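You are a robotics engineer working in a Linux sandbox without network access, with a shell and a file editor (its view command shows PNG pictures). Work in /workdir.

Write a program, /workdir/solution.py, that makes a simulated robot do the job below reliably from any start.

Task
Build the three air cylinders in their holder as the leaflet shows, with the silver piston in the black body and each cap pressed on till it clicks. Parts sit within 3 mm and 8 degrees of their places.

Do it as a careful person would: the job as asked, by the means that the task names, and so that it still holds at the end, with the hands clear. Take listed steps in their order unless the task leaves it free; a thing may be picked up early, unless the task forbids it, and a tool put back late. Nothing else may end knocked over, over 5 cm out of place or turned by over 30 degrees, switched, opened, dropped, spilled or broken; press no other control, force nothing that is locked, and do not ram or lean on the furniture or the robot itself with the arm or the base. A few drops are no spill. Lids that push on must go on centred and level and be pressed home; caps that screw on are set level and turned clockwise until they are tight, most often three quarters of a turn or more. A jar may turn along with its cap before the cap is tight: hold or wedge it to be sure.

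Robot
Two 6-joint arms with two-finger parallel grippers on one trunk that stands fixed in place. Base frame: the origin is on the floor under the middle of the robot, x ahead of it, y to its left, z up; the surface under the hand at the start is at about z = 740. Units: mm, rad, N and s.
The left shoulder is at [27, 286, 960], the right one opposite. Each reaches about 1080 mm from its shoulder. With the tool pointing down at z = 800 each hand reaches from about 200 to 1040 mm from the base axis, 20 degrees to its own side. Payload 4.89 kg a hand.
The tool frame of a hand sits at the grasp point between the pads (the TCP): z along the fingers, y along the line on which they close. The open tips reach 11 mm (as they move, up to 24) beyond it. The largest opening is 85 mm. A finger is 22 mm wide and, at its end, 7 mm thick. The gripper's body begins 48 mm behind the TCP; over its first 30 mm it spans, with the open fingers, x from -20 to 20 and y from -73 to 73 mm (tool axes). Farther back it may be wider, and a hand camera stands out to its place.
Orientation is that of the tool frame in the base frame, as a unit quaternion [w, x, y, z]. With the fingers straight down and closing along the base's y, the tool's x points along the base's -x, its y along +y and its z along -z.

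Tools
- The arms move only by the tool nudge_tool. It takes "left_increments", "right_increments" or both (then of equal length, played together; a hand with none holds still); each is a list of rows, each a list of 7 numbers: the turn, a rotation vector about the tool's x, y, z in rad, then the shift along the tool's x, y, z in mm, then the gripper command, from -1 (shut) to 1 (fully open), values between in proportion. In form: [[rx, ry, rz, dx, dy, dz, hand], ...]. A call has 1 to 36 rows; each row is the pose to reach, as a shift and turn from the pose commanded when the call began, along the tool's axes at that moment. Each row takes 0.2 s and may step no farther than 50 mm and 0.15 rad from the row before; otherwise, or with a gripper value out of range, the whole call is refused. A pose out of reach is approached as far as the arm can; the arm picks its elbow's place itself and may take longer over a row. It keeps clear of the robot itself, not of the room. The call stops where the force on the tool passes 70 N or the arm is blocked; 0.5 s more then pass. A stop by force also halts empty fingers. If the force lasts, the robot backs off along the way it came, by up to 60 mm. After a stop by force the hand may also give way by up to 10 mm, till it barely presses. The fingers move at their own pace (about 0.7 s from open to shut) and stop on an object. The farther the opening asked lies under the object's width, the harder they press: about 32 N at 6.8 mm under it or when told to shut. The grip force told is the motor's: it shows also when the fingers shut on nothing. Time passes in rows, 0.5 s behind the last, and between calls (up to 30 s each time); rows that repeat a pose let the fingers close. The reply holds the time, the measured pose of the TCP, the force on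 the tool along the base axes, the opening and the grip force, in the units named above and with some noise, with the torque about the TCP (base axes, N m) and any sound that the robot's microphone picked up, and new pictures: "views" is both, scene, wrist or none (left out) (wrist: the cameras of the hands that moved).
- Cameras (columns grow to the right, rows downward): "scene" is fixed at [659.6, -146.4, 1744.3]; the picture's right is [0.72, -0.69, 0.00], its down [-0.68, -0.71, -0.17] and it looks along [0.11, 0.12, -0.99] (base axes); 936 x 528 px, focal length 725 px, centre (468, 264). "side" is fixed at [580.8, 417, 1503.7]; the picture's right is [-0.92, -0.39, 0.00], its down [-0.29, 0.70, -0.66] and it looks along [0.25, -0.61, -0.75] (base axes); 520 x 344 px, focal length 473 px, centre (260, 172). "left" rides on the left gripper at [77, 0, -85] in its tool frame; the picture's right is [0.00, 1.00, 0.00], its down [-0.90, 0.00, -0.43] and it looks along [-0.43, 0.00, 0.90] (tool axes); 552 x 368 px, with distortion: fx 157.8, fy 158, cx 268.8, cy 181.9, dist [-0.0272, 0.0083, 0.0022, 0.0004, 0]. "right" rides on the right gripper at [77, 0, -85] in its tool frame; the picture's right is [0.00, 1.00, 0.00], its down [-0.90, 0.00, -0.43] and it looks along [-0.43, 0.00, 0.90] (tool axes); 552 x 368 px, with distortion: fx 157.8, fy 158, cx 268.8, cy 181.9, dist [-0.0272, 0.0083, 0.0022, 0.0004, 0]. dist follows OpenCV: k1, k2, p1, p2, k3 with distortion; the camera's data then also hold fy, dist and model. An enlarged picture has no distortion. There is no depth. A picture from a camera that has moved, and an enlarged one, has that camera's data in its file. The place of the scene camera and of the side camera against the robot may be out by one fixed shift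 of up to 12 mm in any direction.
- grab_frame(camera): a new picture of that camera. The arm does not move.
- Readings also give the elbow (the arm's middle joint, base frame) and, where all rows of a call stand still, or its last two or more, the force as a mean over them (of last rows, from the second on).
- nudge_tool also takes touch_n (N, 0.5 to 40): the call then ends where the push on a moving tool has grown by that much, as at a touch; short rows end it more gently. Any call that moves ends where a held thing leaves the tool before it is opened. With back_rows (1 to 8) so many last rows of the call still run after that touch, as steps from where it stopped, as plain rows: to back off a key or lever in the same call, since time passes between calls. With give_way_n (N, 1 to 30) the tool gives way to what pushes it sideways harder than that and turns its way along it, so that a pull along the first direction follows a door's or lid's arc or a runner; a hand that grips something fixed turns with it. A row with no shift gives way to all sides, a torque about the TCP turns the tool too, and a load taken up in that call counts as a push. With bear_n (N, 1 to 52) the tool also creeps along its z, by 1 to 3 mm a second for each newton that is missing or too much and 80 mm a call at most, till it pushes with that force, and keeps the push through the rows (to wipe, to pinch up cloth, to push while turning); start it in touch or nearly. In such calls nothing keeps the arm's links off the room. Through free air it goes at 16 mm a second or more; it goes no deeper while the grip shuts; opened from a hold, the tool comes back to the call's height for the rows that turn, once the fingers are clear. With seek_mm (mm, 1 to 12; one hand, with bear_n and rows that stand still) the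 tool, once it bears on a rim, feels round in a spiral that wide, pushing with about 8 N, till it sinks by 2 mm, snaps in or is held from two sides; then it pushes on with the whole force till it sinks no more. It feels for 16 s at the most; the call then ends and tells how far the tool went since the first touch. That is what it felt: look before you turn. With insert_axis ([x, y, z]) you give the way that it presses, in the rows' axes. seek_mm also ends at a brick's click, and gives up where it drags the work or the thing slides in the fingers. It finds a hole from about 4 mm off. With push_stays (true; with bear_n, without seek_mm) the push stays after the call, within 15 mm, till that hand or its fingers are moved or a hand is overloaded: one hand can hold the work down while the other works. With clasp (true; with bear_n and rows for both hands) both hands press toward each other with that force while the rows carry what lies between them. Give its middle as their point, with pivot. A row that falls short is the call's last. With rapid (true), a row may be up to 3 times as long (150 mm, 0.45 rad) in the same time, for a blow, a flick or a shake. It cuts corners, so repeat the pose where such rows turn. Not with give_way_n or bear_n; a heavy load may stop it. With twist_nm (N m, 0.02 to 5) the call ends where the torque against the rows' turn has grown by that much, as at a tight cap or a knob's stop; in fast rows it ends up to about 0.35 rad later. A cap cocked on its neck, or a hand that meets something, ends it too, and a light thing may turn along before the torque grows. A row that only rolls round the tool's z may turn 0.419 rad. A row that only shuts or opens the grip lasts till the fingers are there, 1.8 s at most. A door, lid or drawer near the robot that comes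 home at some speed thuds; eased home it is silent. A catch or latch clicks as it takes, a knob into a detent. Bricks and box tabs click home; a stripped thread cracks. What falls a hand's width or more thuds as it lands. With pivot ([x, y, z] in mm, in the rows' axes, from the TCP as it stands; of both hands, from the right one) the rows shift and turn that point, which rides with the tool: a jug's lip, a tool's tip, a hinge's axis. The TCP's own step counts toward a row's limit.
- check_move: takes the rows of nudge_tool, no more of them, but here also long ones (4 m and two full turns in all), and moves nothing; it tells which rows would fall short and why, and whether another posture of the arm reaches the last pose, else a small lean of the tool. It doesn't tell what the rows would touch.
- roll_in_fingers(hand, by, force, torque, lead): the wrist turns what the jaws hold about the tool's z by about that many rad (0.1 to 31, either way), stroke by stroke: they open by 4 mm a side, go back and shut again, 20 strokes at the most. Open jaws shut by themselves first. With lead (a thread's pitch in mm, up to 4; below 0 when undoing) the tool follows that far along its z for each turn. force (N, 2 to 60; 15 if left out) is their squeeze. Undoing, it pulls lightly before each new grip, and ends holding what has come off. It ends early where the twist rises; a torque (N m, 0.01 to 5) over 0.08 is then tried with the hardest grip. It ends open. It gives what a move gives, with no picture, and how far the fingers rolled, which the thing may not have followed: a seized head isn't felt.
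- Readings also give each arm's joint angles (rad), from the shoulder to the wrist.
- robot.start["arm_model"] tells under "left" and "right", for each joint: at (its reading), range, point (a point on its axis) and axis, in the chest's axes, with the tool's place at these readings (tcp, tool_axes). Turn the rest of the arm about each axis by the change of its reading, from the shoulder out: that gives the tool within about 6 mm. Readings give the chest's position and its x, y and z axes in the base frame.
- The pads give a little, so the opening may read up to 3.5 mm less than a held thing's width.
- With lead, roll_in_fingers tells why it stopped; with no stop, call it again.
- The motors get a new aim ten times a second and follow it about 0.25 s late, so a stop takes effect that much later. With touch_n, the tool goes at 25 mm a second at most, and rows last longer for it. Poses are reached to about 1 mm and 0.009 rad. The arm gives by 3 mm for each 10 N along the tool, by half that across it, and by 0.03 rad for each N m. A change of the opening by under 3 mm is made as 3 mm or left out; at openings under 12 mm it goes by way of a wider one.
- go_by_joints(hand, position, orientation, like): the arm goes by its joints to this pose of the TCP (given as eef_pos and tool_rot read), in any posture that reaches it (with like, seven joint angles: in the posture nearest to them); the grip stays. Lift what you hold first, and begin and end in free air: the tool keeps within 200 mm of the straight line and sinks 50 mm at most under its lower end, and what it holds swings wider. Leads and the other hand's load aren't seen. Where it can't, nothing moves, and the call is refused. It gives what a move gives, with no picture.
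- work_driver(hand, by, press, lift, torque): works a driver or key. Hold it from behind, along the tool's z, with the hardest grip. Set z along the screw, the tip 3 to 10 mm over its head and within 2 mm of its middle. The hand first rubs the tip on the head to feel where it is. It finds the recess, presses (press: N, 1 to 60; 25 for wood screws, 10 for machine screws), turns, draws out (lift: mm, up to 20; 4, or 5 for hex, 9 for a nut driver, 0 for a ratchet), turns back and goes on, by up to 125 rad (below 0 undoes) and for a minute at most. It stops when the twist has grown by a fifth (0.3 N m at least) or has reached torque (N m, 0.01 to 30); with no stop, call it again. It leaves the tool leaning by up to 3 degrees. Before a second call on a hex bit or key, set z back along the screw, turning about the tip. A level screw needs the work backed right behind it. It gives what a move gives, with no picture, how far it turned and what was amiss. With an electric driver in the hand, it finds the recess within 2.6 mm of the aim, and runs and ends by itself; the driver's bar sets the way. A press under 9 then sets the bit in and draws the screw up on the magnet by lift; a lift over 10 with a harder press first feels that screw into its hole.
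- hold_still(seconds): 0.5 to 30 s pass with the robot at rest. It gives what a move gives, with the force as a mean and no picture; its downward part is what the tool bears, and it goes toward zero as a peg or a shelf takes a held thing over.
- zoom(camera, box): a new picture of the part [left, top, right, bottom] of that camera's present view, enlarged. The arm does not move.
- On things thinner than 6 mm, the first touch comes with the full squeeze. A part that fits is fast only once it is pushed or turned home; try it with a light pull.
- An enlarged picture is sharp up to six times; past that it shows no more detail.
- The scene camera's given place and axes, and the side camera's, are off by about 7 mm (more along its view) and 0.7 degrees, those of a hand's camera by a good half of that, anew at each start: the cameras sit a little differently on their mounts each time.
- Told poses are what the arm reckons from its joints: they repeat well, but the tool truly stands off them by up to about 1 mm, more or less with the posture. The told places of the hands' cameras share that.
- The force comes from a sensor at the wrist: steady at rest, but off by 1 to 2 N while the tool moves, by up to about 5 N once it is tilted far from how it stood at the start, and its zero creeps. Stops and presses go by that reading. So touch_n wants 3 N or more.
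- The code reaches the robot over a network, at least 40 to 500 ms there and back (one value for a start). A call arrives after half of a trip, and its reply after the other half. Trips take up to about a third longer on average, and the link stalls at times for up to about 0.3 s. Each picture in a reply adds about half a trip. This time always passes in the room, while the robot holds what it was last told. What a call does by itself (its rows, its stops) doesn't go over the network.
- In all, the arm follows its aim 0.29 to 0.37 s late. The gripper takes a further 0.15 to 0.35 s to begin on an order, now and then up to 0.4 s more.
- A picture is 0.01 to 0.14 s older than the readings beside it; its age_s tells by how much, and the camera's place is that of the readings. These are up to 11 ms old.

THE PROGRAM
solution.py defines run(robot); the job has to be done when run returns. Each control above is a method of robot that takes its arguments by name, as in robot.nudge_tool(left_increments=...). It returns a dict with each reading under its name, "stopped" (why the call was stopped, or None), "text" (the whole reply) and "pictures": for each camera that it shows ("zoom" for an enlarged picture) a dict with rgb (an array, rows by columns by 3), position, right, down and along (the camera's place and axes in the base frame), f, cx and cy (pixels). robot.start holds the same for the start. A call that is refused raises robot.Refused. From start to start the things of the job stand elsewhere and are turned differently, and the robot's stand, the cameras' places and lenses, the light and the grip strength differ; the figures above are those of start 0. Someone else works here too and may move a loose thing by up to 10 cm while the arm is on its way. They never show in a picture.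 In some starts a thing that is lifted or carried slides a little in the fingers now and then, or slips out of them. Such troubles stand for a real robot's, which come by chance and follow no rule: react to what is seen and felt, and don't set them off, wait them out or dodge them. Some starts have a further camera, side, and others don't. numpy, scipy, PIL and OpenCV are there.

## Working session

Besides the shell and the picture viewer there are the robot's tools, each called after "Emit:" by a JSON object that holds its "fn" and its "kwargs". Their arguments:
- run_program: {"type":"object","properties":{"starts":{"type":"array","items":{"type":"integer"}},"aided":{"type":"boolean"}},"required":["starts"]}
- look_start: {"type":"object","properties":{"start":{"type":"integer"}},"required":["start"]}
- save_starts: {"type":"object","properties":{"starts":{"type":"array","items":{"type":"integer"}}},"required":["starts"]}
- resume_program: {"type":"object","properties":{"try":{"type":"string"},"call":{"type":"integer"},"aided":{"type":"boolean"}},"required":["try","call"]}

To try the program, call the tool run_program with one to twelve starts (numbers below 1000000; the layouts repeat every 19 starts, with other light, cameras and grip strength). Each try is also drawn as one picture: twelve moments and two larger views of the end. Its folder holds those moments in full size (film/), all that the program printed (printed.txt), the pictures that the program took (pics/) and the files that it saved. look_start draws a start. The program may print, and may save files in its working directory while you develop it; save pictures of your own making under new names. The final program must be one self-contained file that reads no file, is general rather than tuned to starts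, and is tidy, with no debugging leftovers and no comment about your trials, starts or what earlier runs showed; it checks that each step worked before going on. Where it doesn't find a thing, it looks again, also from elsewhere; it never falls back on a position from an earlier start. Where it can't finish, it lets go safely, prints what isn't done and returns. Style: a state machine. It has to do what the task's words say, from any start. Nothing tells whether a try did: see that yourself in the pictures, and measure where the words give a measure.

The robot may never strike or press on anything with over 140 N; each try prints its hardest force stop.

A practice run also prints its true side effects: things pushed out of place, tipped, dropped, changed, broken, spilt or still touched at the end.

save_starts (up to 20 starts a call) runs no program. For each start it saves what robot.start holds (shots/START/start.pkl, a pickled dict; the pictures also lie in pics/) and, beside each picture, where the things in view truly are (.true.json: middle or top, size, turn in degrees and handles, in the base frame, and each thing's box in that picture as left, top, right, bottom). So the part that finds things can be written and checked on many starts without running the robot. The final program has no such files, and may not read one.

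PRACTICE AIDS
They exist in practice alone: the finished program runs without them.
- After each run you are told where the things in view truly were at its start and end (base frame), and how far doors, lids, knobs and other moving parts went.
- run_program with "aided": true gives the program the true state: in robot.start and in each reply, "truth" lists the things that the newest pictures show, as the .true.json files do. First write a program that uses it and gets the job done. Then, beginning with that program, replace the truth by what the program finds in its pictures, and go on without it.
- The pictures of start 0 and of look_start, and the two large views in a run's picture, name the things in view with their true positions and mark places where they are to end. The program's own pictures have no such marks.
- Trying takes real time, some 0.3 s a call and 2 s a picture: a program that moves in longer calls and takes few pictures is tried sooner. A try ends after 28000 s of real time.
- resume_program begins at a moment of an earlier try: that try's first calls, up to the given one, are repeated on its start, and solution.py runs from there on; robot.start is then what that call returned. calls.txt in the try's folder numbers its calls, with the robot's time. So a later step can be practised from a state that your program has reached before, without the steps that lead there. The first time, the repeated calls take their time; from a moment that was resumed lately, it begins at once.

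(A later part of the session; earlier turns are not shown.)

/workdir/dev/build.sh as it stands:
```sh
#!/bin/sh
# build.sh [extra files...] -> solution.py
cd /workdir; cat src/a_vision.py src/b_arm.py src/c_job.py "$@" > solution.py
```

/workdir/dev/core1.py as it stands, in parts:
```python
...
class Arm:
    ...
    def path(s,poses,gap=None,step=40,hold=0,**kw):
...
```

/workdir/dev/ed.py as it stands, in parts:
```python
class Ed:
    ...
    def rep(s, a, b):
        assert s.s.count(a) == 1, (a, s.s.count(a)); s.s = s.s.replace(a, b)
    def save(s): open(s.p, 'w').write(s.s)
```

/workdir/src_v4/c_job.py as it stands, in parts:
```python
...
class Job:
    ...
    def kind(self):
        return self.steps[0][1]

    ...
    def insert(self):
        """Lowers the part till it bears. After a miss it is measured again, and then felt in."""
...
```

```bash
cd /workdir; sed -n 1,380p src/c_job.py
```

```text
# ------------------------------------------------------------------------------------- the job

STEPS = [(seat, kind) for layer in (BODIES, (BLACK_PISTON, SILVER_PISTON, BLACK_PISTON), [SPRING] * 3, [CAP] * 3)
         for seat, kind in enumerate(layer)]
SEAT_NAMES = ("left", "middle", "right")
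LOOKOUTS = [np.array([x, y, TABLE_Z]) for x in (670, 790, 910, 1030) for y in range(300, -620, -220)]
TRAVEL_Z = 808.0        # for the hand and what it carries; the rods end at 794
FINGER_PLAY = 12.0
SQUEEZE = 8.0
SURE = 0.65             # the score of a reading that is seldom wrong
WRIST_RANGE = 390.0     # to either side of the holder; farther out the forearm may meet a wall
MAX_RUN_IN = 30.0
MAX_SETBACKS = 12


class State(Enum):
    FIND_HOLDER = auto()
    CALIBRATE = auto()
    SURVEY = auto()
    SEARCH = auto()
    CHOOSE = auto()
    LOCATE = auto()
    PICK = auto()
    SET_DOWN = auto()
    ALIGN = auto()
    INSERT = auto()
    PRESS = auto()
    VERIFY = auto()
    RECOVER = auto()
    SKIP = auto()
    FINISH = auto()
    DONE = auto()


@dataclass(eq=False)
class Grasp:
    arm: Arm
    part: Part
    yaw: float
    lean: float
    cost: float = 0.0
    depth: float = None     # set for a fallen part: how far the fingers reach below its axis
    offset: float = 0.0     # and how far they stand ahead of their usual place on it

    @property
    def width(self):
        return self.part.width_along(tool_axes(self.yaw)[:, 1])

    @property
    def is_lengthwise(self):
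        return self.width != self.part.kind.grip_width

    @property
    def hold(self):
        part = self.part
        return part.centre if self.is_lengthwise else part.foot + part.axis * part.kind.turning_grip

    @property
    def pose(self):
        part, axes, tip = self.part, tool_axes(self.yaw, self.lean), tip_reach(self.width)
        if self.depth is None:
            height = part.kind.grip_height + 6 * math.cos(self.lean) + 11 * math.sin(self.lean)
            return Pose(part.foot + UP * height - axes[:, 2] * (tip - 6), self.yaw, self.lean)
        corner = at_height(self.hold + np.cross(axes[:, 1], UP) * self.offset,
                           max(self.hold[2] - self.depth, part.lowest + 1.5, TABLE_Z + 1.5))
        return Pose(corner - axes @ [11 * np.clip(self.lean / 0.3, -1, 1), 0, tip], self.yaw, self.lean)

    def held(self, hand):
        """The part in the tool frame, once the fingers have centred and squared it."""
        part = in_tool_frame(self.part, hand)
        axis = unit(part.axis * ([0, 1, 0] if self.is_lengthwise else [1, 0, 1]))
        return Part(part.kind, part.centre * [1, 0, 1] - axis * part.kind.height / 2, axis)


def cheapest(options, extra_cost):
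    """The option whose cost is least once the extra cost, which is slow to work out, is added."""
    best, least = None, math.inf
    for cost, option in sorted(options, key=lambda pair: pair[0]):
        if cost >= least:
            break
        cost += extra_cost(option)
        if cost < least:
            best, least = option, cost
    return best, least


class Job:
    def __init__(self, robot):
        self.robot = robot
        self.arms = [Arm(robot, "left"), Arm(robot, "right")]
        self.steps, self.undone = list(STEPS), []
        self.stacks = [[], [], []]      # the kinds of part that are home in each seat
        self.loose, self.strays, self.bare_spots = [], [], np.zeros((0, 3))
        self.holder = self.leaflet = self.scene_holder = self.scene_shift = self.first_overview = None
        self.grasp = self.views = self.held = self.goal = None
        self.tried_poses = []
        self.setbacks = self.misses = 0
        self.doubt_map()

    def run(self):
        state = State.FIND_HOLDER
        while state is not State.DONE:
            try:
                state = getattr(self, state.name.lower())()
            except (Setback, self.robot.Refused) as setback:
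                print(f"Setback in {state.name.lower()}: {setback}")
                self.setbacks += 1
                if state is State.FINISH:
                    state = State.DONE
                elif state is State.RECOVER and self.setbacks > MAX_SETBACKS + 5:
                    state = State.FINISH
                else:
                    state = State.RECOVER
        for seat, kind in self.undone + self.steps:
            print(f"Not done: {kind.name} of the {SEAT_NAMES[seat]} cylinder.")
        if not self.undone + self.steps:
            print("All three cylinders are built, and each cap clicked.")

    @property
    def seat(self):
        return self.steps[0][0]

    @property
    def kind(self):
        return self.steps[0][1]

    @property
    def loose_kinds(self):
        return list(dict.fromkeys(kind for _, kind in self.steps + self.undone))

    def next_step(self):
        self.steps.pop(0)
        self.setbacks, self.goal, self.tried_poses = 0, None, []
        self.doubt_map()
        return State.CHOOSE

    # Getting about

    def stack(self, seat, floor):
        return [Part(kind, floor + UP * (kind.home_z - Holder.FLOOR_Z)) for kind in self.stacks[seat]]

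    def seated(self):
        return [part for seat, ring in enumerate(self.holder.rings()) for part in self.stack(seat, ring.foot)]

    def fixtures(self):
        return [*self.holder.rings(), *self.seated()]

    def overhang(self, pose):
        """How far the wrist stands to the left of its range; below zero, to the right."""
        aside = pose.wrist[1] - self.holder.y
        return aside - np.clip(aside, -WRIST_RANGE, WRIST_RANGE)

    def run_in(self, pose, points):
        """The level last stretch to the pose. Near the leaflet the fingers slide in, which may ease it back."""
        forward = np.cross(pose.axes[:, 1], UP)
        slope = forward @ self.leaflet.axes[:, 0]
        lack = 9 - self.leaflet.distance(points[points[:, 2] < points[:, 2].min() + 25]).min()
        return forward * np.clip(lack / slope, 0, MAX_RUN_IN) if slope > 0.6 else np.zeros(3)

    def crowding(self, arm, pose, gap, part):
        """What it costs to have the hand there, working on this part; infinite where it cannot be."""
        if not (arm.reaches(pose) and arm.reaches(pose.shifted(UP * (TRAVEL_Z - TABLE_Z)))):
            return math.inf
        points = hand_points(pose, gap)
        if abs(points[:, 1] - self.holder.y).max() > max(400, abs(pose.position[1] - self.holder.y) + 130):
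            return math.inf
        run_in = self.run_in(pose, points)
        low = points[points[:, 2] < max(TRAVEL_Z, points[:, 2].min() + 10)]
        low = np.vstack([low, low - run_in])
        things = [self.holder, *self.seated(), *(thing for thing in self.loose + self.strays if thing is not part)]
        room = min(self.leaflet.distance(points - run_in).min() - 4, low[:, 2].min() - TABLE_Z + 4,
                   *(thing.distance(low).min() for thing in things))
        return (1.5 * max(0.0, 5 - room) + 10 * max(0.0, 1 - room) + np.linalg.norm(run_in)
                + 2 * abs(self.overhang(pose)))

    def retries(self, pose):
        """What it costs to go where the hand has already been in this step."""
        return 30 * sum(pose.deviation(tried) < 25 for tried in self.tried_poses)

    def lifted(self, pose):
        """The pose, raised till the hand and its load pass over everything on the table."""
        lowest = hand_points(pose, self.arm.opening)[:, 2].min()
        if self.held is not None:
            lowest = min(lowest, in_base_frame(self.held, pose).lowest)
        return pose.shifted(UP * max(0.0, TRAVEL_Z - lowest))

    def drawn_back(self, pose):
        """The pose, drawn in till it is within range and reach and clear of the leaflet."""
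        if self.holder is None:
            return pose
        pose = pose.shifted(-LEFT * self.overhang(pose))
        points = hand_points(pose, self.arm.opening)
        for shift in np.arange(0, -400, -4)[:, None] * unit((pose.position - self.arm.shoulder) * [1, 1, 0]):
            if self.arm.reaches(pose.shifted(shift)) and self.leaflet.distance(points + shift).min() > 12:
                return pose.shifted(shift)
        raise Setback("there is no free way for the hand")

    def travel(self, goal):
        """Up, across in front of the leaflet, and down to the goal."""
        step = 45 if self.held is None else 30
        start, end = self.lifted(self.arm.aim), self.lifted(goal)
        crossing = [self.drawn_back(self.lifted(pose)) for pose in start.steps_to(end, 0.9 * step)[:-1]]
        self.arm.move(start, *crossing, end, goal, step=step)

    def park(self):
        if np.linalg.norm(self.arm.position - self.arm.home.position) > 5:
            self.travel(self.arm.home)

    def use(self, arm):
        if arm is not self.arm:
            self.park()
            self.arm = arm

    def look_from(self, pose, point, half_height):
        self.travel(self.drawn_back(self.lifted(pose)))
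        return self.arm.look(point, half_height)

    def view_from_above(self, point, half_height):
        """Aims the nearer hand's camera at a place on the table from high up."""
        self.use(min(self.arms, key=lambda arm: abs(arm.shoulder[1] - point[1])))
        position = np.array([min(point[0] + 30, 900), point[1], TABLE_Z + 180])
        self.arm.opening = Arm.FULL_GAP
        return self.look_from(Pose(position, 0.0, np.interp(point[0], [800, 1050], [0, 0.5])), point, half_height)

    # Taking stock

    def overviews(self):
        yield View(self.robot.grab_frame(camera="scene")["pictures"]["scene"])
        for y in (-120, 120):
            self.use(self.arms[y < 0])
            yield self.look_from(Pose(np.array([700, y, TABLE_Z + 240]), 0.0, 0.3), np.array([850, y, TABLE_Z]), 300)

    def find_holder(self):
        for arm in self.arms:
            self.use(arm)
            self.park()
        for view in self.overviews():
            holder, contrast = find_holder(view, WORK_AREA.mean(0), np.ptp(WORK_AREA, axis=0) / 2 - 70, 2,
                                           spread(0.5, 0.035))
            if contrast > 0.5:
                self.holder = self.scene_holder = holder
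                self.leaflet = find_leaflet(view, holder)
                return State.CALIBRATE
        print("The holder was not found.")
        return State.FINISH

    def move_holder(self, holder):
        """Takes a better reading of the holder; the leaflet, first seen with it, moves along."""
        self.leaflet = replace(self.leaflet, x=self.leaflet.x + holder.x - self.holder.x,
                               y=self.leaflet.y + holder.y - self.holder.y)
        self.holder = holder

    def calibrate(self):
        def look(twist, height, aside, half_height):
            centre = at_height(self.holder.centre, Holder.RIM_Z)
            yaw = arm.bearing(centre) + twist
            return self.look_from(Pose(centre + turn(UP * yaw) @ [45, aside, height], yaw), centre, half_height)

        for arm in self.arms:
            self.use(arm)
            arm.opening = Arm.FULL_GAP
            views = [look(-0.1, 150, 0, 105)]
            yaws = self.holder.yaw + spread(0.06, 0.02)
            self.move_holder(find_holder(views[0], self.holder.centre[:2], (45, 45), 1, yaws)[0])
            views += [look(twist, 78, aside, 85) for twist, aside in ((-1.1, 0), (-0.3, 55), (0.2, -55), (1.1, 0))]
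            arm.correction, holder = refine_camera(views, self.holder)
            if np.median([scored(ring, [view]).score for ring in holder.rings() for view in views]) < 0.5:
                raise Setback("the hand camera's pictures of the rings do not agree")
            self.move_holder(holder)
            arm.table = Table(np.median([table_hue(view, holder) for view in views], 0), holder, self.leaflet)
        self.scene_shift = self.holder.centre - self.scene_holder.centre
        return State.SURVEY

    def scene_view(self, picture):
        view = View(picture)
        view.correct(np.r_[self.scene_shift @ view.told_axes, 0, 0, 0])
        return view

    def doubt_map(self, lost_at=None):
        """Allows a new survey and a new search, which begins where a part was lost."""
        middle = at_height(WORK_AREA.mean(0) if lost_at is None else lost_at, TABLE_Z)
        self.lookouts = sorted([middle, *LOOKOUTS], key=lambda point: np.linalg.norm(point - middle))
        self.surveyed, self.refuted = False, []

    def explained(self):
        """What needs no closer look: the filled rings and the parts that have been seen well."""
        filled = [Part(STACK, ring.foot) for ring, stack in zip(self.holder.rings(), self.stacks) if stack]
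        return filled + [part for part in self.loose if part.score > SURE]

    def survey(self):
        """Maps the upright parts from overlapping enlargements of the scene picture, and what else is new."""
        self.park()
        overview = self.scene_view(self.robot.grab_frame(camera="scene")["pictures"]["scene"])
        self.first_overview = self.first_overview or overview
        table = Table(table_hue(overview, self.holder), self.holder, self.leaflet)
        spots = grid(np.arange(*WORK_AREA[:, 0], 15), np.arange(*WORK_AREA[:, 1], 15), [TABLE_Z])[:, :, 0]
        bare = overview.shows(spots, [self.leaflet]) & has_hue(overview.colours(spots), table.hue)
        self.bare_spots = spots[ndimage.binary_erosion(bare, np.ones((5, 5)))]
        pixels, size = overview.project(spots[bare]), np.array(overview.rgb.shape[1::-1])
        tile, overlap = size // 3, 55 * overview.pixels_per_mm(self.holder.centre)
        counts = np.ceil((size - overlap) / (tile - overlap)).astype(int)
        found = []
        for corner in grid(*(np.linspace(0, end, n) for end, n in zip(size - tile, counts))).reshape(-1, 2):
            inside = (pixels > corner + overlap / 2) & (pixels < corner + tile - overlap / 2)
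            if inside.all(1).sum() >= 12:
                reply = self.robot.zoom(camera="scene", box=[int(v) for v in (*corner, *(corner + tile))])
                found += table.standing_parts(self.scene_view(reply["pictures"]["zoom"]), self.loose_kinds)
        fallen = [part for part in self.loose if not part.stands and part.score > SURE]
        self.loose, self.surveyed = best_readings(found + fallen), True
        self.strays = table.strays(overview, self.explained(), self.first_overview)
        return State.CHOOSE

    def update_map(self, views):
        """Replaces the upright parts in the middle of these hand views by what the views show."""
        found = [part for view in views for part in self.arm.table.standing_parts(view, self.loose_kinds)]
        fallen = [part for part in self.loose if not part.stands]
        unseen = [part for part in self.loose if part.stands
                  and not any(view.coverage(part.centre, 30) > 0.8 for view in views)
                  and not any(new.overlaps(part) for new in found)]
        self.loose = best_readings(fallen + unseen + found)
        self.strays = [stray for stray in self.strays
                       if not any(new.score > 0.8 and new.distance(stray.centre) < 2 for new in found)]

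    def forget(self, part):
        """Takes whatever was mapped in the part's place off the map."""
        self.loose = [other for other in self.loose if not other.overlaps(part)]
        self.strays = [stray for stray in self.strays if part.distance(stray.centre) > 10]

    def part_at(self, spot, views):
        """The best reading of a loose part of the needed kind near the spot."""
        beneath = [other for other in self.loose if other.kind is not self.kind and other.score > 0.45
                   and other.distance(at_height(spot, other.centre[2])) < 0]
        part = self.arm.table.part_at(self.kind, spot, views, self.fixtures(), beneath)
        least = 0.52 if self.kind is SPRING and self.holder.outside(part.centre) > 0 else 0.6
        blocked = self.leaflet.distance(part.centre) < 0 or any(part.overlaps(old) for old in self.seated())
        if blocked or part.score < least:
            part.score = 0.0
        return part

    def search(self):
        """Looks at the next patch of the table with a hand camera, also for parts that have fallen over."""
        view = self.view_from_above(self.lookouts.pop(0), 95)
        self.update_map([view])
        found = [self.part_at(stray.centre, [view]) for stray in self.arm.table.strays(view, self.explained())]
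        whole = [part for part in found if part.score and view.coverage(part.centre, part.kind.radius) > 0.9]
        self.loose = best_readings(self.loose + whole)
        return State.CHOOSE

    # Picking

    def unrefuted(self, parts):
        return [part for part in parts if all(np.linalg.norm(part.centre - spot) > 10 for spot in self.refuted)]

    def candidates(self):
        return self.unrefuted(part for part in self.loose if part.kind is self.kind and part.score > 0.45)

    def upright_grasps(self, part):
        """Grasps with which the same arm can also bring the part over its seat."""
        over_seat = Part(part.kind, at_height(self.holder.ring(self.seat).foot, TRAVEL_Z))
        for arm, lean in itertools.product(self.arms, np.arange(0, 0.62, 0.05)):
            if arm.reaches(Grasp(arm, over_seat, arm.bearing(over_seat.foot), lean).pose):
                for twist in spread(1.56, 0.13):
                    yield Grasp(arm, part, arm.bearing(part.foot) + twist, lean, 60 * lean + 2 * abs(twist))

    def turning_grasps(self, part):
        """Grasps across or along a fallen part. Those from which it can be stood up at once come cheaper."""
        yaws = math.atan2(part.axis[1], part.axis[0]) + np.array([0, 1, 0.5, -0.5]) * math.pi
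        if math.sin(part.tilt) < 0.12:
            yaws = spread(3, 0.3)
        ends = (part, part.flipped()) if part.kind is SPRING else (part,)
        for end, yaw, lean, depth, offset in itertools.product(ends, yaws, np.arange(-10, 7) / 10, (8, 5, 2),
                                                               (0, 8, -8)):
            grasp = Grasp(self.arm, end, yaw, lean, depth=depth, offset=offset)
            pose = grasp.pose
            across, _, along = (grasp.hold - pose.position) @ pose.axes
            held, bite = grasp.held(pose), tip_reach(grasp.width) - along
            if abs(across) > 11 or bite < 1:
```

```bash
cd /workdir; sed -n 380,693p src/c_job.py; cat dev/q12.py; cat dev/ed.py
```

```text
            if abs(across) > 11 or bite < 1:
                continue
            costs = [cost + 8 * last_lean ** 2 for cost, last_lean in resting_leans(held)
                     if hand_points(setting_pose(held, np.zeros(3), 0.0, last_lean), grasp.width)[:, 2].min() > -0.5]
            for arm in self.arms:
                twist = wrapped(yaw - arm.bearing(part.foot))
                if costs and abs(twist) <= Arm.MAX_TWIST:
                    cost = min(costs) + 8 * lean ** 2 + 2 * abs(twist) + 30 / bite + 0.3 * abs(offset)
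                    yield replace(grasp, arm=arm, yaw=arm.bearing(part.foot) + twist, cost=cost)

    def plan_grasp(self, part, cost_of_other_arm=2.0):
        """The arm, lean and turn that leave the most room for the fingers and have not been tried in vain."""
        def trouble(grasp):
            return self.crowding(grasp.arm, grasp.pose, grasp.width + FINGER_PLAY, part) + self.retries(grasp.pose)

        grasps = self.upright_grasps(part) if part.stands else self.turning_grasps(part)
        grasp, cost = cheapest([(grasp.cost + (0 if grasp.arm is self.arm else cost_of_other_arm), grasp)
                                for grasp in grasps], trouble)
        return grasp and replace(grasp, cost=cost)

    def plan_clearing(self, part):
        """Grasps on the upright neighbours that may hem the part in."""
        neighbours = [other for other in self.loose if other is not part and other.stands and other.score > SURE
                      and other.distance(part.spine).min() < part.kind.grip_width / 2 + 18]
        grasps = filter(None, (self.plan_grasp(other, math.inf) for other in neighbours))
        return [replace(grasp, cost=grasp.cost + 50) for grasp in grasps]

    def choose(self):
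        """Makes sure that all parts of the needed kind are accounted for, then takes the handiest."""
        if not self.steps:
            return State.FINISH
        grasps = list(filter(None, map(self.plan_grasp, self.candidates())))
        needed = sum(kind is self.kind for _, kind in self.steps)
        if len(grasps) < needed and not self.surveyed:
            return State.SURVEY
        if sum(grasp.part.score > SURE for grasp in grasps) < needed:
            strays = sorted(self.unrefuted(self.strays), key=lambda stray: -self.holder.outside(stray.foot))
            self.grasp = next(filter(None, map(self.plan_grasp, strays)), None)
            if self.grasp is not None:
                return State.LOCATE
        if len(grasps) < needed and self.lookouts:
            return State.SEARCH
        if not grasps:
            self.setbacks += 4
            raise Setback(f"no {self.kind.name} is within sight and reach")
        self.grasp = min(grasps, key=lambda grasp: (grasp.part.stands,
                                                    grasp.cost + 60 * max(0.0, 0.7 - grasp.part.score)))
        return State.LOCATE

    def locate(self):
        """Looks at the chosen part and its neighbours from either side, and plans the grasp anew."""
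        arm, expected = self.grasp.arm, self.grasp.part
        self.use(arm)
        arm.opening = self.kind.grip_width + FINGER_PLAY
        middle = expected.centre.copy()
        middle[1] = self.holder.y + np.clip(middle[1] - self.holder.y, 50 - WRIST_RANGE, WRIST_RANGE - 50)
        yaw, lean = arm.bearing(middle), np.interp(middle[0], [880, 1050], [0, 0.5])
        poses = [Pose(middle + turn(UP * yaw) @ [10, aside, 85], yaw, lean) for aside in (50, -50)]
        poses.sort(key=lambda pose: np.linalg.norm(pose.position - arm.position))
        self.views = [self.look_from(pose, expected.centre, 60) for pose in poses]
        self.update_map(self.views)
        near = [part for part in self.candidates() if expected.distance(part.centre) < 15]
        if expected.kind is STRAY or not expected.stands:
            near = []
        part = self.part_at(max(near, key=lambda part: part.score, default=expected).centre, self.views)
        rivals = [other for other in self.loose if other.overlaps(part) and other.kind is not part.kind]
        self.loose = [other for other in self.loose if other is not expected]
        if part.score <= max([0.0] + [other.score - 0.1 for other in rivals]):
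            self.refuted.append(expected.centre)
            return State.CHOOSE
        if expected.distance(part.centre) > 5:
            self.refuted.append(expected.centre)
        self.forget(part)
        self.loose.append(part)
        self.grasp = self.plan_grasp(part, 15)
        if self.grasp is None:
            raise Setback(f"the {self.kind.name} is out of reach")
        self.grasp = min([self.grasp, *self.plan_clearing(part)], key=lambda grasp: grasp.cost)
        return State.PICK if self.grasp.arm is arm else State.LOCATE

    def last_look(self, entry):
        """The part once more, from just above it."""
        arm, planned, others = self.arm, self.grasp.part, self.fixtures()
        self.travel(entry.shifted(UP * (planned.highest + 10 - hand_points(entry, arm.opening)[:, 2].min())))
        view = arm.look(planned.centre, 30)
        part = refine(search_level(planned, [view], 2.5, 0.5, others), [view], shift_freedoms(1, 0.5), others)
        if part.score < 0.55 * planned.score:
            raise Setback(f"the {planned.kind.name} is no longer where it was")
        return refine(part, [*self.views, view], shift_freedoms(3, 0.5), others)

    def pick(self):
        """Lowers the open fingers gently round the part and closes them."""
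        arm, planned = self.arm, self.grasp.part
        arm.opening = self.grasp.width + FINGER_PLAY
        run_in = self.run_in(self.grasp.pose, hand_points(self.grasp.pose, arm.opening))
        grasp = replace(self.grasp, part=self.last_look(self.grasp.pose.shifted(-run_in)))
        self.tried_poses.append(grasp.pose)
        entry = grasp.pose.shifted(-run_in)
        arm.move(entry.raised_to(arm.aim.position[2]), entry, step=5, touch_n=4)
        if arm.position[2] > entry.position[2] + 2:
            raise Setback(f"the fingers met something on their way to the {planned.kind.name}")
        if run_in.any():
            arm.move(grasp.pose, step=2, touch_n=10)
        arm.set_fingers(grasp.width - SQUEEZE)
        self.held, self.misses, arm.heard_click = grasp.held(arm), 0, False
        self.forget(planned)
        self.check_grip()
        return State.ALIGN if planned.stands and planned.kind is self.kind else State.SET_DOWN

    def is_holding(self):
        return self.held is not None and -3.8 < self.arm.gap - self.held.width_along(LEFT) < 2.5

    def check_grip(self):
        if not self.is_holding():
            raise Setback(f"the {self.held.kind.name} is not in the fingers")

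    def let_go(self):
        self.arm.set_fingers(self.held.width_along(LEFT) + FINGER_PLAY)
        self.held = None
        self.arm.move(self.lifted(self.arm.aim).shifted(UP * 12), step=15)

    # Standing a part on the table

    def free_spots(self):
        """Clear places on the table in front of the holder, each with a cost."""
        spots = self.holder.centre + grid(np.arange(-170, -70, 30), spread(270, 30), [0]).reshape(-1, 3)
        spots[:, 2] = TABLE_Z
        room = np.min([thing.distance(spots + 5 * UP) for thing in (self.holder, *self.loose, *self.strays)], 0)
        bare = [np.any(np.linalg.norm(self.bare_spots - spot, axis=1) < 15) for spot in spots]
        costs = np.maximum(0, 70 - room) + 20 * np.logical_not(bare) + 0.01 * abs(spots[:, 1] - self.arm.position[1])
        return sorted(zip(costs, spots), key=lambda pair: pair[0])[:20]

    def plan_setting(self):
        """Where to stand the held part; failing that, where to lay it so that it can be stood up next."""
        arm, held = self.arm, self.held

        def crowding(pose):
            part = in_base_frame(held, pose)
            cost = self.crowding(arm, pose, held.width_along(LEFT) + FINGER_PLAY, None) + self.retries(pose)
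            if part.tilt > 0.1 and cost < math.inf:
                twist = wrapped(math.atan2(part.axis[1], part.axis[0]) - arm.bearing(part.foot))
                raising = Grasp(arm, part, arm.bearing(part.foot) + twist, -0.9, depth=8)
                cost += min(100, self.crowding(arm, raising.pose, raising.width + FINGER_PLAY, None))
                cost += 100 * (abs(twist) > 2)
            return cost

        options = [(cost + penalty + 2 * abs(twist), setting_pose(held, spot, arm.bearing(spot) + twist, lean))
                   for (penalty, lean), (cost, spot), twist
                   in itertools.product(resting_leans(held), self.free_spots(), spread(2.4, 0.4))]
        return cheapest(options, crowding)[0]

    def put_down(self):
        pose = self.plan_setting()
        if pose is None:
            raise Setback(f"there is no way to put the {self.held.kind.name} down")
        self.tried_poses.append(pose)
        self.travel(pose.shifted(UP * 12))
        self.arm.move(pose.shifted(UP * -6), step=1.5, touch_n=4)
        self.check_grip()
        self.loose.append(replace(in_base_frame(self.held, pose), score=0.7))
        self.let_go()

    def set_down(self):
        """Stands up or clears away a part. It counts as a setback, so that it cannot go on for ever."""
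        self.put_down()
        self.setbacks += 1
        return State.SKIP if self.setbacks > MAX_SETBACKS else State.CHOOSE

    # Placing

    def measure_seat(self, view, others):
        """The ring and the parts in it. These go with the body, which stands anywhere within its play."""
        ring = self.arm.table.holder.ring(self.seat)
        blockers = [*others, *self.stack(self.seat, ring.foot)]
        ring = refine(search_level(ring, [view], 2, 0.5, blockers), [view], shift_freedoms(2, 0.5), blockers)
        parts = self.stack(self.seat, ring.foot)
        if parts:
            body = self.measure_seated(parts[0], view, [*others, ring, *parts[1:]])
            if body.score > 0.6 and np.linalg.norm(body.foot - ring.foot) < 1.8:
                parts = self.stack(self.seat, at_height(body.foot, ring.foot[2]))
        return ring, parts

    @staticmethod
    def measure_seated(part, view, others):
        starts = part, search_level(part, [view], 2.5, 0.5, others)
        fits = [refine(start, [view], shift_freedoms(0.6, 0.1), others) for start in starts]
        return fits[fits[1].score > fits[0].score + 0.08]

    def align(self):
        """Carries the part over its seat and measures both in one picture."""
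        arm, ring = self.arm, self.arm.table.holder.ring(self.seat)
        pose = setting_pose(self.held, at_height(ring.foot, TRAVEL_Z), arm.bearing(ring.foot))
        if not arm.reaches(pose):
            raise Setback(f"the {self.kind.name} has turned too far in the fingers")
        self.goal = at_height(ring.foot, 0.0)
        self.travel(pose)
        self.check_grip()
        view = arm.look(at_height(ring.foot, TRAVEL_Z - 12), 38)
        part = fit_held(in_base_frame(self.held, arm), view, arm.axes[:, 1])
        ring, parts = self.measure_seat(view, [part])
        if min(part.score, ring.score) < 0.35:
            raise Setback(f"the {self.kind.name} or its seat cannot be made out")
        self.held = in_tool_frame(part, arm)
        self.goal = at_height([ring, *parts][-1].foot, ring.foot[2] - Holder.FLOOR_Z)
        return State.INSERT

    def is_in(self):
        self.check_grip()
        return in_base_frame(self.held, self.arm).foot[2] - self.goal[2] < self.kind.release_z + 3

    def insert(self):
        """Lowers the part till it bears. After a miss it is measured again, and then felt in."""
        arm, kind = self.arm, self.kind

        def pose_at(z):
            return setting_pose(self.held, self.goal + UP * z, arm.aim.yaw)

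        for _ in range(3):
            arm.move(pose_at(kind.entry_z + 8), step=15, touch_n=5)
            if abs(in_base_frame(self.held, arm).foot - self.goal)[:2].max() < 0.6:
                break
        self.check_grip()
        if not arm.move(pose_at(kind.entry_z - 4), step=1.2, touch_n=6):
            arm.move(pose_at(kind.release_z - 2), step=2, touch_n=6)
        if not self.is_in() and self.misses:
            arm.press_down(8, seek_mm=3)
        if not self.is_in():
            self.misses += 1
            if self.misses >= 3:
                raise Setback(f"the {kind.name} does not go in")
            return State.ALIGN
        if kind is CAP:
            return State.PRESS
        self.let_go()
        return State.VERIFY

    def press(self):
        """Presses the cap home in the grip, or else with the fingertips on either side of the rod."""
        arm = self.arm
        if self.held is not None:
            if not arm.heard_click:
                arm.press_down(28)
            self.let_go()
        for force in (35, 48):
            if not arm.heard_click:
                top = Pose(self.goal + UP * (CAP.home_z + CAP.height + tip_reach(16)), arm.bearing(self.goal))
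                arm.opening = 16
                self.travel(top.shifted(UP * 12))
                arm.move(top.shifted(UP * -2), step=2, touch_n=5)
                arm.press_down(force)
                arm.opening = CAP.grip_width + FINGER_PLAY
                arm.move(self.lifted(arm.aim).shifted(UP * 12), step=15)
        return State.VERIFY

    def is_home(self):
        """Looks for the part in its seat, from where the hand is and then from either side."""
        arm, kind = self.arm, self.kind
        for twist in (None, 0.7, -0.7):
            if twist is not None:
                self.travel(self.drawn_back(Pose(self.goal + UP * 842, arm.bearing(self.goal) + twist)))
            view = arm.look(self.goal + UP * 775, 35)
            ring, parts = self.measure_seat(view, [Part(kind, self.goal + UP * kind.home_z)])
            home = at_height([ring, *parts][-1].foot, ring.foot[2] + kind.home_z - Holder.FLOOR_Z)
            new = self.measure_seated(Part(kind, home), view, [ring, *parts])
            if new.score > (0.85 if kind is SPRING else 0.65) and np.linalg.norm(new.foot - home) < 3:
                return True
        return False

    def verify(self):
        if not self.is_home():
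            self.goal = None
            raise Setback(f"the {self.kind.name} is not seen in its place")
        self.stacks[self.seat].append(self.kind)
        return State.SKIP if self.kind is CAP and not self.arm.heard_click else self.next_step()

    # When things go wrong

    def empty_hand(self):
        """Puts a held part on the table and draws the hand up."""
        if self.is_holding():
            self.put_down()
        elif self.held is not None:
            self.let_go()
        self.arm.move(self.lifted(self.arm.aim), step=20)

    def recover(self):
        """Frees the hand, sees whether the part came to its seat after all, and has the table mapped anew."""
        lost_at = self.arm.position
        self.empty_hand()
        if self.scene_shift is None:
            return State.FINISH if self.setbacks > MAX_SETBACKS else State.FIND_HOLDER
        if self.setbacks > MAX_SETBACKS:
            return State.SKIP
        self.doubt_map(lost_at)
        if self.goal is not None and np.linalg.norm((lost_at - self.goal)[:2]) < 30 and self.is_home():
            return State.PRESS if self.kind is CAP else State.VERIFY
        self.goal = None
        return State.SURVEY

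    def skip(self):
        """Gives up the rest of this cylinder and goes on with the others."""
        abandoned = [step for step in self.steps if step[0] == self.seat]
        self.undone += abandoned
        self.steps = [step for step in self.steps if step not in abandoned[1:]]
        return self.next_step()

    def finish(self):
        self.empty_hand()
        self.park()
        return State.DONE


def run(robot):
    Job(robot).run()
from logs import *
import solution as S
np.set_printoptions(suppress=True,precision=1)
g=Log('019_start82').calibrate(S); ims=[]
others=[*g.holder.rings(),*(S.Part(S.BODIES[i],g.holder.ring(i).foot) for i in range(3))]
for n in (248,336):
    t=[t for t in g.T if t['n']==n][0]; ks=g.shots(t); vs=[g.view(k) for k in ks]; T=g.table(ks[0])
    p=T.part_at(S.SILVER_PISTON,np.array([888,-87,750.]),vs,others); print(p.centre,np.degrees(p.tilt),p.axis,p.score,S.scored(p,vs,others).score)
    ims+=[draw(v,[p])[200:560,300:800] for v in vs]+[cv2.resize(v.rgb,None,fx=2,fy=2)[200:560,300:800] for v in vs]
sheet(ims,'a',4,390)
class Ed:
    def __init__(s, p): s.p = '/workdir/src/' + p; s.s = open(s.p).read()
    def sub(s, a, b, new):
        i = s.s.index(a); j = s.s.index(b, i + 1); s.s = s.s[:i] + new + s.s[j:]
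    def rep(s, a, b):
        assert s.s.count(a) == 1, (a, s.s.count(a)); s.s = s.s.replace(a, b)
    def save(s): open(s.p, 'w').write(s.s)
```

```bash
cd /workdir; cat > /tmp/e.py <<'EOF'
import sys; sys.path.insert(0,'dev')
from ed import Ed
e=Ed('c_job.py')
e.rep("""        part = self.part
        return part.centre if self.is_lengthwise else part.foot + part.axis * part.kind.turning_grip
""","""        part = self.part
        if self.is_lengthwise or part.axis[2] < -0.7:
            return part.centre
        return part.foot + part.axis * part.kind.turning_grip
""")
e.save()
EOF
python3 /tmp/e.py; cat dev/mkresume.py dev/wrap.py dev/inject.py dev/quiet.py dev/post.sh dev/tr.sh dev/bad.sh; ls; ls runs 2>/dev/null | tail -12
```

```text
"""mkresume.py RUN DONE -> dev/resume.py: lets the program begin in the middle of that run, with DONE steps behind it"""
from logs import *
import solution as S
g=Log(sys.argv[1]).calibrate(S); H=lambda h:[float(h.x),float(h.y),float(h.yaw)]
CAL=dict({k:(c.tolist(),H(h),u.tolist()) for k,(c,h,u) in g.cal.items()},holder=H(g.holder),leaflet=H(g.leaflet),shift=g.shift.tolist()); st=g.L[0][2]
def plain(x):
    if isinstance(x,dict): return {k:plain(v) for k,v in x.items() if k not in('rgb','text','truth')}
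    if isinstance(x,(list,tuple,np.ndarray)): return [plain(v) for v in x]
    return x.item() if isinstance(x,np.generic) else x
open('/workdir/dev/resume.py','w').write('''

_START = %r
_DONE = %d
_CAL = %r
_STEPS = %d
def _make(spy):
    now = spy.start; spy.start = _START
    for p in _START['pictures'].values(): p['rgb'] = np.zeros((368, 552, 3), np.uint8)
    job = Job(spy)
    r = spy.hold_still(seconds=0.5)
    for arm in job.arms:
        arm.read(r); y, z = arm.axes[:, 1], arm.axes[:, 2]; yaw = math.atan2(-y[0], y[1])
        arm.aim = Pose(arm.position, yaw, math.atan2(z @ turn(UP * yaw) @ AHEAD, -z[2])); arm.aim_axes = arm.axes
        arm.opening = min(85, arm.gap)
    for seat, kind in job.steps[:_DONE]: job.stacks[seat].append(kind)
    job.steps = job.steps[_DONE:]
    job.holder, job.leaflet, job.scene_shift = Holder(*_CAL['holder']), Leaflet(*_CAL['leaflet']), np.array(_CAL['shift'])
    for arm in job.arms:
        c, h, u = _CAL[arm.side]; arm.correction = np.array(c); arm.table = Table(np.array(u), Holder(*h), job.leaflet)
    job.arm = max(job.arms, key=lambda arm: np.linalg.norm(arm.position - arm.home.position))
    job.find_holder = lambda: State.SURVEY
    job.steps = job.steps[:_STEPS]
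    return job
''' % (plain(st), int(sys.argv[2]), CAL, int(sys.argv[3])))


# ---- development logging
import pickle as _pk, time as _tm
np.set_printoptions(suppress=True, precision=2, linewidth=200)
class _Spy:
    def __init__(s, robot):
        s._r = robot; s.start = robot.start; s.Refused = robot.Refused; s.log = [('start', {}, s._slim(robot.start))]; s.t = 0
    def _slim(s, r):
        r = dict(r)
        r['pictures'] = {c: {k: (cv2.imencode('.png', v)[1] if k == 'rgb' else v) for k, v in p.items()} for c, p in (r.get('pictures') or {}).items()}
        return r
    def __getattr__(s, name):
        def call(**kw):
            r = getattr(s._r, name)(**kw); s.log.append((name, kw, s._slim(r))); s.t = r.get('time', s.t)
            if name == 'nudge_tool':
                ex = [l[:150] for l in r['text'].split('\n') if not l.startswith(('left', 'right', 'chest', 'time')) and 'changed by as much' not in l]
                if ex: print('      #%d' % (len(s.log) - 1), ex)
            return r
        return call
def _short(p): return '%s%s:%.2f' % (p.kind.name[0] + p.kind.name.split()[-1][:2], '' if p.stands else '/%.0f' % np.degrees(p.tilt), p.score)
def _trace(name):
    f = getattr(Job, name)
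    def g(s):
        n = len(s.robot.log); step = '%s%d' % (s.kind.name, s.seat) if s.steps else ''
        held = s.held; out = None; s.robot.job = s
        try:
            out = f(s)
        finally:
            info = ''
            if name == 'calibrate': info = [(a.correction[:3].round(1).tolist(), a.table and a.table.holder.centre[:2].round(1).tolist()) for a in s.arms]
            if name in ('survey', 'search'): info = ' '.join(_short(p) for p in s.loose if p.score > .4) + ' | strays ' + ' '.join(str(p.foot[:2].round()) for p in s.strays)
            if name == 'locate' and s.grasp: info = '%s lean %.2f yaw %.2f cost %.0f %s %s%s -> %s' % (s.arm.side, s.grasp.lean, s.grasp.yaw, s.grasp.cost, s.grasp.part.centre.round(), _short(s.grasp.part), ' LENGTHWISE' * bool(s.grasp.is_lengthwise) + ' off %d' % s.grasp.offset * bool(s.grasp.offset), out and out.name)
            if name == 'pick': info = 'gap %.1f' % s.arm.gap
            if name == 'set_down' and out is not None: info = '%s %s yaw %.2f lean %.2f' % (s.loose[-1].centre.round(), _short(s.loose[-1]), s.arm.aim.yaw, s.arm.aim.lean)
            if name == 'align' and s.held is not None: info = 'slid %s tilt %.1f score %.2f goal %s' % (s.held.centre - held.centre, np.degrees(np.cross(held.axis, s.held.axis)[1]), s.held.score, s.goal - at_height(s.arm.table.holder.ring(s.seat).foot, 0))
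            if name in ('insert', 'press'): info = getattr(s, '_last', '')
            if name == 'verify' and step: info = '%s %.2f' % (s._seen.foot[:2].round(1), s._seen.score)
            if name not in ('choose',): print('%5.0f #%d %s %s' % (s.robot.t, n, step, name), info)
        return out
    setattr(Job, name, g)
_measure = Job.measure_seated
def _spy_measure(s, *a):
    s._seen = _measure(*a); return s._seen
Job.measure_seated = _spy_measure
_is_in = Job.is_in
def _spy_in(s):
    s._last = 'off %s' % (in_base_frame(s.held, s.arm).foot - s.goal); return _is_in(s)
Job.is_in = _spy_in
for _s in State:
    if _s is not State.DONE: _trace(_s.name.lower())
_make = Job
def run(robot):
    spy = _Spy(robot); t0 = _tm.time()
    try:
        _make(spy).run()
    finally:
        print('wall', round(_tm.time() - t0), 'cpu', round(_tm.process_time()))
        if 'is_mock' not in dir(robot): _pk.dump(spy.log, open('log.pkl', 'wb'))

# ---- development: lets parts fall on purpose, to practise the recovery
_P_DROP, _P_TILT = 0.45, 0.1
_plain_align, _plain_locate = Job.align, Job.locate
def _truth(s, kind):
    r = s.robot.log[-1][2]
    word = {'cap': 'cap', 'spring': 'spring'}.get(kind.name) or kind.name.replace(' body', ' cylinder body')
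    return [(t['centre'], t.get('tilt'), t.get('yaw')) for t in r.get('truth') or [] if word in t['name']]
def _locate(s):
    try: return _plain_locate(s)
    finally:
        if getattr(s, '_dropped', None) == len(s.steps): print('      truth', _truth(s, s.kind))
def _align(s):
    if not hasattr(s, '_rng'): s._rng = np.random.default_rng(int(abs(s.robot.start['pictures']['scene']['position'][0]) * 10))
    if getattr(s, '_tried', None) != len(s.steps):
        s._tried = len(s.steps); u = s._rng.random(); arm = s.arm
        if u < _P_DROP + _P_TILT:
            s._dropped = len(s.steps); ring = arm.table.holder.ring(s.seat)
            if u < _P_DROP:
                goal = setting_pose(s.held, at_height(ring.foot, TRAVEL_Z), arm.bearing(ring.foot)); s.goal = at_height(ring.foot, 0.0)
                a, b = s.lifted(arm.aim), s.lifted(goal)
                poses = arm.aim.steps_to(a, 30) + [s.drawn_back(s.lifted(p)) for p in a.steps_to(b, 27)]
                k = min(int(s._rng.integers(1, 8)), len(poses) - 1); poses = (poses + [poses[-1]] * 3)[:k + 3]
            else:
                spot = s.free_spots()[int(s._rng.integers(0, 6))][1]
                goal = Pose(spot, arm.bearing(spot) + s._rng.uniform(-.8, .8), s._rng.uniform(.75, 1.0))
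                goal = s.lifted(goal); s.travel(goal); poses = [goal.shifted(UP * -s._rng.uniform(15, 40))] * 5; k = 2
            rows = [[*Rotation.from_matrix(arm.aim_axes.T @ p.axes).as_rotvec().tolist(), *((p.position - arm.aim.position) @ arm.aim_axes).tolist(),
                     2 * (arm.opening if i < k else s.kind.grip_width + 25) / 85 - 1] for i, p in enumerate(poses)]
            r = s.robot.nudge_tool(**{arm.side + '_increments': rows}); arm.read(r); arm.follow_aim(min([arm.aim, *poses], key=lambda p: p.deviation(arm))); arm.play([arm.aim])
            print('      INJECT drop of', s.kind.name, 'row', k, 'near', poses[k].position.round(), 'lean %.1f' % poses[k].lean)
            raise Setback('injected')
    return _plain_align(s)
Job.align, Job.locate = _align, _locate

import contextlib as _cl
_loud_run = run
def run(robot):
    if 'is_mock' in dir(robot): return _loud_run(robot)
    with open('trace.txt', 'w', buffering=1) as f, _cl.redirect_stdout(f): _loud_run(robot)
#!/bin/sh
# post.sh NNN: the trace takes the place of printed.txt
for d in /workdir/runs/$1_*; do [ -f $d/trace.txt ] && cp $d/trace.txt $d/printed.txt; echo "$(basename $d) $(grep -c '^Setback' $d/printed.txt) setbacks $(grep -E '^(Not done|All three|wall)' $d/printed.txt | cut -c1-50 | tr '\n' ' ')"; done
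#!/bin/sh
# tr.sh RUN [width] -> compact trace
sed -E "s/\"(left|right) joints allow[^\"]*\",? ?//; s/; the commanded pose is now the measured one//; s/,? ?'stops so far: [0-9]*'//" /workdir/runs/$1/printed.txt | grep -v -E "#[0-9]+ \[\]$" | cut -c1-${2:-170}
#!/bin/sh
sh /workdir/dev/tr.sh $1 ${2:-165} | grep -v -E "insert off|pick gap|recover $|injected|snap|press off| survey | align slid .* score (0.9|1\.)" | grep -v -E " locate .* lean 0.[0-3].* cost 1?[0-9] \[.*\] ...:(0.[89]|1\.).*PICK" | awk '/ search /{n++; if(n>1) next} !/ search /{n=0} /truth/{if(p!~/locate/) next} /verify/{if($0!~/, 0\.[0-7][0-9]?\)\]$/) next} {print; p=$0}' | sed -E 's/\.0([],)])/\1/g'
dev
out
pics
runs
shots
solution.py
src
src_v1
src_v2
src_v3
src_v4
start0
018_start84
018_start85
018_start86
018_start87
019_start80
019_start81
019_start82
019_start83
019_start84
019_start85
019_start86
019_start87
```

```bash
cd /workdir; sh dev/build.sh dev/wrap.py; cat dev/logs.py; for r in 80 84; do echo == $r; sh dev/tr.sh 019_start$r 150 | grep -n -A8 "INJECT drop of cap" | head -24; done
```

```text
import pickle, cv2, numpy as np, sys, re
sys.path[:0] = ['/workdir', '/workdir/dev']
from scipy.spatial.transform import Rotation as Rot
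from pics import sheet, draw
class Log:
    def __init__(s, run):
        s.run = run; s.L = pickle.load(open('/workdir/runs/%s/log.pkl' % run, 'rb')); s.cal = {}
        s.T = []
        for l in open('/workdir/runs/%s/printed.txt' % run):
            m = re.match(r'\s*(\d+) #(\d+) (.*?)(\d?) (find_holder|calibrate|survey|search|locate|pick|set_down|align|insert|press|verify|recover|skip|finish)(.*)', l)
            if m: s.T.append(dict(n=int(m[2]), kind=m[3], seat=int(m[4] or 0), state=m[5], info=m[6].strip()))
        for a, b in zip(s.T, s.T[1:] + [dict(n=len(s.L))]): a['end'] = b['n']
    def pic(s, k):
        p = dict(next(iter(s.L[k][2]['pictures'].values()))); p['rgb'] = cv2.imdecode(p['rgb'], 1); return p
    def shots(s, t): return [k for k in range(t['n'], t['end']) if s.L[k][0] in ('zoom', 'grab_frame')]
    def hand(s, k, side):
        while side + '_eef_pos' not in s.L[k][2]: k -= 1
        r = s.L[k][2]; q = r[side + '_tool_rot']
        return np.array(r[side + '_eef_pos']), Rot.from_quat([*q[1:], q[0]]).as_matrix(), r[side + '_finger_gap']
    def calibrate(s, S):
        v = S.View(s.pic(s.shots(s.T[0])[0])); s.scene_holder, _ = S.find_holder(v, S.WORK_AREA.mean(0), np.ptp(S.WORK_AREA, axis=0) / 2 - 70, 2, S.spread(0.5, 0.035))
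        leaflet = S.find_leaflet(v, s.scene_holder); ks = s.shots(s.T[1])
        for side in ('left', 'right'):
            views = [S.View(s.pic(k), np.zeros(6), s.hand(k, side)) for k in ks if s.L[k][1]['camera'] == side]
            c, h = S.refine_camera(views, S.find_holder(views[0], s.scene_holder.centre[:2], (45, 45), 1, [s.scene_holder.yaw])[0])
            s.cal[side] = (c, h, np.median([S.table_hue(v, h) for v in views], 0))
        s.holder = h; s.shift = h.centre - s.scene_holder.centre
        s.leaflet = S.replace(leaflet, x=leaflet.x + s.shift[0], y=leaflet.y + s.shift[1]); s.S = S
        return s
    def view(s, k):
        S = s.S; side = s.L[k][1]['camera']
        if side == 'scene':
            v = S.View(s.pic(k)); v.correct(np.r_[s.shift @ v.told_axes, 0, 0, 0]); return v
        return S.View(s.pic(k), s.cal[side][0], s.hand(k, side))
    def table(s, k):
        c, h, hue = s.cal[s.L[k][1]['camera']]; return s.S.Table(hue, h, s.leaflet)
    def truth(s, k): return s.L[k][2].get('truth') or []
== 80
101:      INJECT drop of cap row 1 near [ 729. -219.  814.] lean 0.0
102-Setback in align: injected
103-  704 #401 cap1 recover 
104-  707 #404 cap1 survey cca:0.94 cca:0.80 | strays [ 723. -261.] [ 751. -285.]
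105-  721 #420 cap1 locate 
106-      truth [([840.0, 11.0, 779.0], 0, -29.0), ([737.0, -270.0, 747.0], 180, 128.0), ([911.0, -7.0, 747.0], 0, 34.0)]
107-Setback in locate: the cap is out of reach
108-  730 #424 cap1 recover 
109-  734 #425 cap1 survey cca:0.94 cca/179:0.84 | strays [ 734. -269.]
--
167:      INJECT drop of cap row 6 near [861. -89. 837.] lean 0.1
168-Setback in align: injected
169- 1041 #666 cap2 recover 
170- 1045 #674 cap2 survey cca:0.95 cca/179:0.92 | strays [ 734. -269.] [937. -78.]
171- 1060 #690 cap2 locate right lean 0.20 yaw 0.11 cost 13 [953. -78. 748.] cca:0.94 -> PICK
172-      truth [([840.0, 11.0, 779.0], 0, -29.0), ([737.0, -270.0, 747.0], 180, 128.0), ([954.0, -79.0, 747.0], 0, 13.0)]
173- 1072 #694 cap2 pick gap 39.6
174- 1075 #698 cap2 align slid [-0.45 -0.28  0.24] tilt 0.1 score 0.97 goal [-0.39  0.41  0.29]
175- 1085 #700 cap2 insert off [  0.03   0.22 771.66]
== 84
94:      INJECT drop of cap row 6 near [ 766. -270.  836.] lean -0.0
95-Setback in align: injected
96-  630 #359 cap1 recover 
97-  634 #362 cap1 survey cca:0.94 cca:0.78 | strays [ 758. -149.]
98-  649 #377 cap1 locate 
99-      truth [([1008.0, 96.0, 747.0], 0, 29.0), ([840.0, -91.0, 779.0], 0, 28.0), ([768.0, -163.0, 747.0], 180, 87.0)]
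100-Setback in locate: the cap is out of reach
101-  659 #381 cap1 recover 
102-  662 #382 cap1 survey cca:0.94 cca/179:0.88 | strays [ 767. -162.]
```

```bash
cd /workdir; sed -n 400,408p runs/019_start80/calls.txt | cut -c1-120; sed -n 358,366p runs/019_start84/calls.txt | cut -c1-120; cd dev; python3 mkresume.py 019_start84 10 2; cd ..; sh dev/build.sh dev/wrap.py dev/resume.py
```

```text
400 699.8 s nudge_tool
401 701.4 s nudge_tool
402 702.5 s nudge_tool
403 703.6 s nudge_tool
404 706.9 s nudge_tool
405 707.0 s grab_frame
406 707.3 s zoom
407 707.7 s zoom
408 708.3 s zoom
358 626.0 s nudge_tool
359 627.4 s nudge_tool
360 628.7 s nudge_tool
361 629.9 s nudge_tool
362 633.5 s nudge_tool
363 633.7 s grab_frame
364 634.0 s zoom
365 634.6 s zoom
366 635.2 s zoom
```

Emit:
{"fn": "resume_program", "kwargs": {"try": "019_start84", "call": 361, "aided": true}}

```text
start 84: the program ran to its end; ended at 806 s after 99 calls; force stops 0; side effects: none; picture: runs/020_start84/film.png
truly, at the start (base frame, mm): red cylinder body middle [769.0, 12.0, 752.0], turned 91.0 degrees; black piston middle [631.0, -66.0, 760.0], turned -112.0 degrees; return spring middle [774.0, -285.0, 748.0], turned 138.0 degrees; black cylinder body middle [702.0, -126.0, 752.0], turned 76.0 degrees; silver piston middle [637.0, -17.0, 760.0], turned -100.0 degrees; return spring middle [855.0, -337.0, 748.0], turned 149.0 degrees; silver cylinder body middle [766.0, -56.0, 752.0], turned 71.0 degrees; black piston middle [917.0, -289.0, 760.0], turned -103.0 degrees; return spring middle [725.0, -192.0, 748.0], turned 65.0 degrees; blue cylinder cap middle [1008.0, 96.0, 747.0], turned 29.0 degrees; blue cylinder cap middle [799.0, -381.0, 747.0], turned 8.0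 degrees; blue cylinder cap middle [708.0, -357.0, 747.0], turned -136.0 degrees; folded teal t-shirt middle [796.0, 399.0, 792.0], turned -90.0 degrees; folded teal t-shirt middle [804.0, 399.0, 771.0], turned -89.0 degrees; leaflet middle [1064.0, -169.0, 873.0], turned -89.0 degrees; folded teal t-shirt middle [792.0, 404.0, 750.0], turned -91.0 degrees
truly, at the end (base frame, mm): red cylinder body middle [840.0, -91.0, 762.0], turned 144.0 degrees; black piston middle [839.0, -230.0, 774.0], turned -106.0 degrees; return spring middle [840.0, -230.0, 768.0], turned -20.0 degrees; black cylinder body middle [840.0, -161.0, 762.0], turned 70.0 degrees; silver piston middle [840.0, -161.0, 774.0], turned -116.0 degrees; return spring middle [840.0, -161.0, 768.0], turned 164.0 degrees; silver cylinder body middle [840.0, -230.0, 762.0], turned 58.0 degrees; black piston middle [839.0, -91.0, 774.0], turned -88.0 degrees; return spring middle [839.0, -91.0, 768.0], turned 64.0 degrees; blue cylinder cap middle [840.0, -230.0, 779.0], turned 24.0 degrees; blue cylinder cap middle [840.0, -91.0, 779.0], turned 28.0 degrees; blue cylinder cap middle [840.0, -161.0, 779.0], turned -56.0 degrees; folded teal t-shirt middle [796.0, 399.0, 792.0], turned -90.0 degrees
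  635 #2 cap1 survey cca:0.95 cca:0.79 | strays 
  648 #17 cap1 locate right lean 0.60 yaw 0.30 cost 57 [ 769. -164.  747.] cca/179:0.87 -> PICK
  660 #21 cap1 pick gap 39.3
  671 #25 cap1 set_down [ 670. -161.  760.] cca/90:0.70 yaw -0.80 lean -0.96
  678 #29 cap1 locate right lean -0.80 yaw 2.35 cost 19 [ 670. -163.  759.] cca/90:0.82 -> PICK
  692 #33 cap1 pick gap 39.3
      #38 ['stopped in row 3 (right hand): the held thing left the tool; the commanded pose is now the measured one']
  698 #37 cap1 set_down 
Setback in set_down: stopped in row 3 (right hand): the held thing left the tool; the commanded pose is now the measured one
  703 #39 cap1 recover 
  706 #42 cap1 survey cca:0.94 cca:0.90 | strays [ 645. -189.]
  719 #57 cap1 locate right lean 0.00 yaw 0.38 cost 0 [ 628. -193.  747.] cca:0.95 -> PICK
  732 #61 cap1 pick gap 38.9
  736 #65 cap1 align slid [-0.33  0.03  0.02] tilt 0.1 score 0.97 goal [0.27 0.1  0.13]
  746 #67 cap1 insert off [  0.19  -0.12 771.52]
      #72 ['heard: snap']
  753 #72 cap1 press off [  0.19  -0.12 771.52]
  753 #76 cap1 verify [ 839.6 -161.6] 0.98
  766 #77 cap2 locate left lean 0.45 yaw -0.59 cost 28 [1007.   96.  747.] cca:0.96 -> PICK
  777 #83 cap2 pick gap 39.9
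  782 #87 cap2 align slid [-0.4  0.2  0.1] tilt 0.2 score 0.96 goal [-0.36  0.49  0.36]
  790 #89 cap2 insert off [  0.37  -0.12 771.82]
      #92 ['heard: snap']
  798 #92 cap2 press off [  0.37  -0.12 771.82]
  798 #96 cap2 verify [ 839.4 -229.8] 0.94
  806 #97  finish 
All three cylinders are built, and each cap clicked.
wall 476 cpu 36
```

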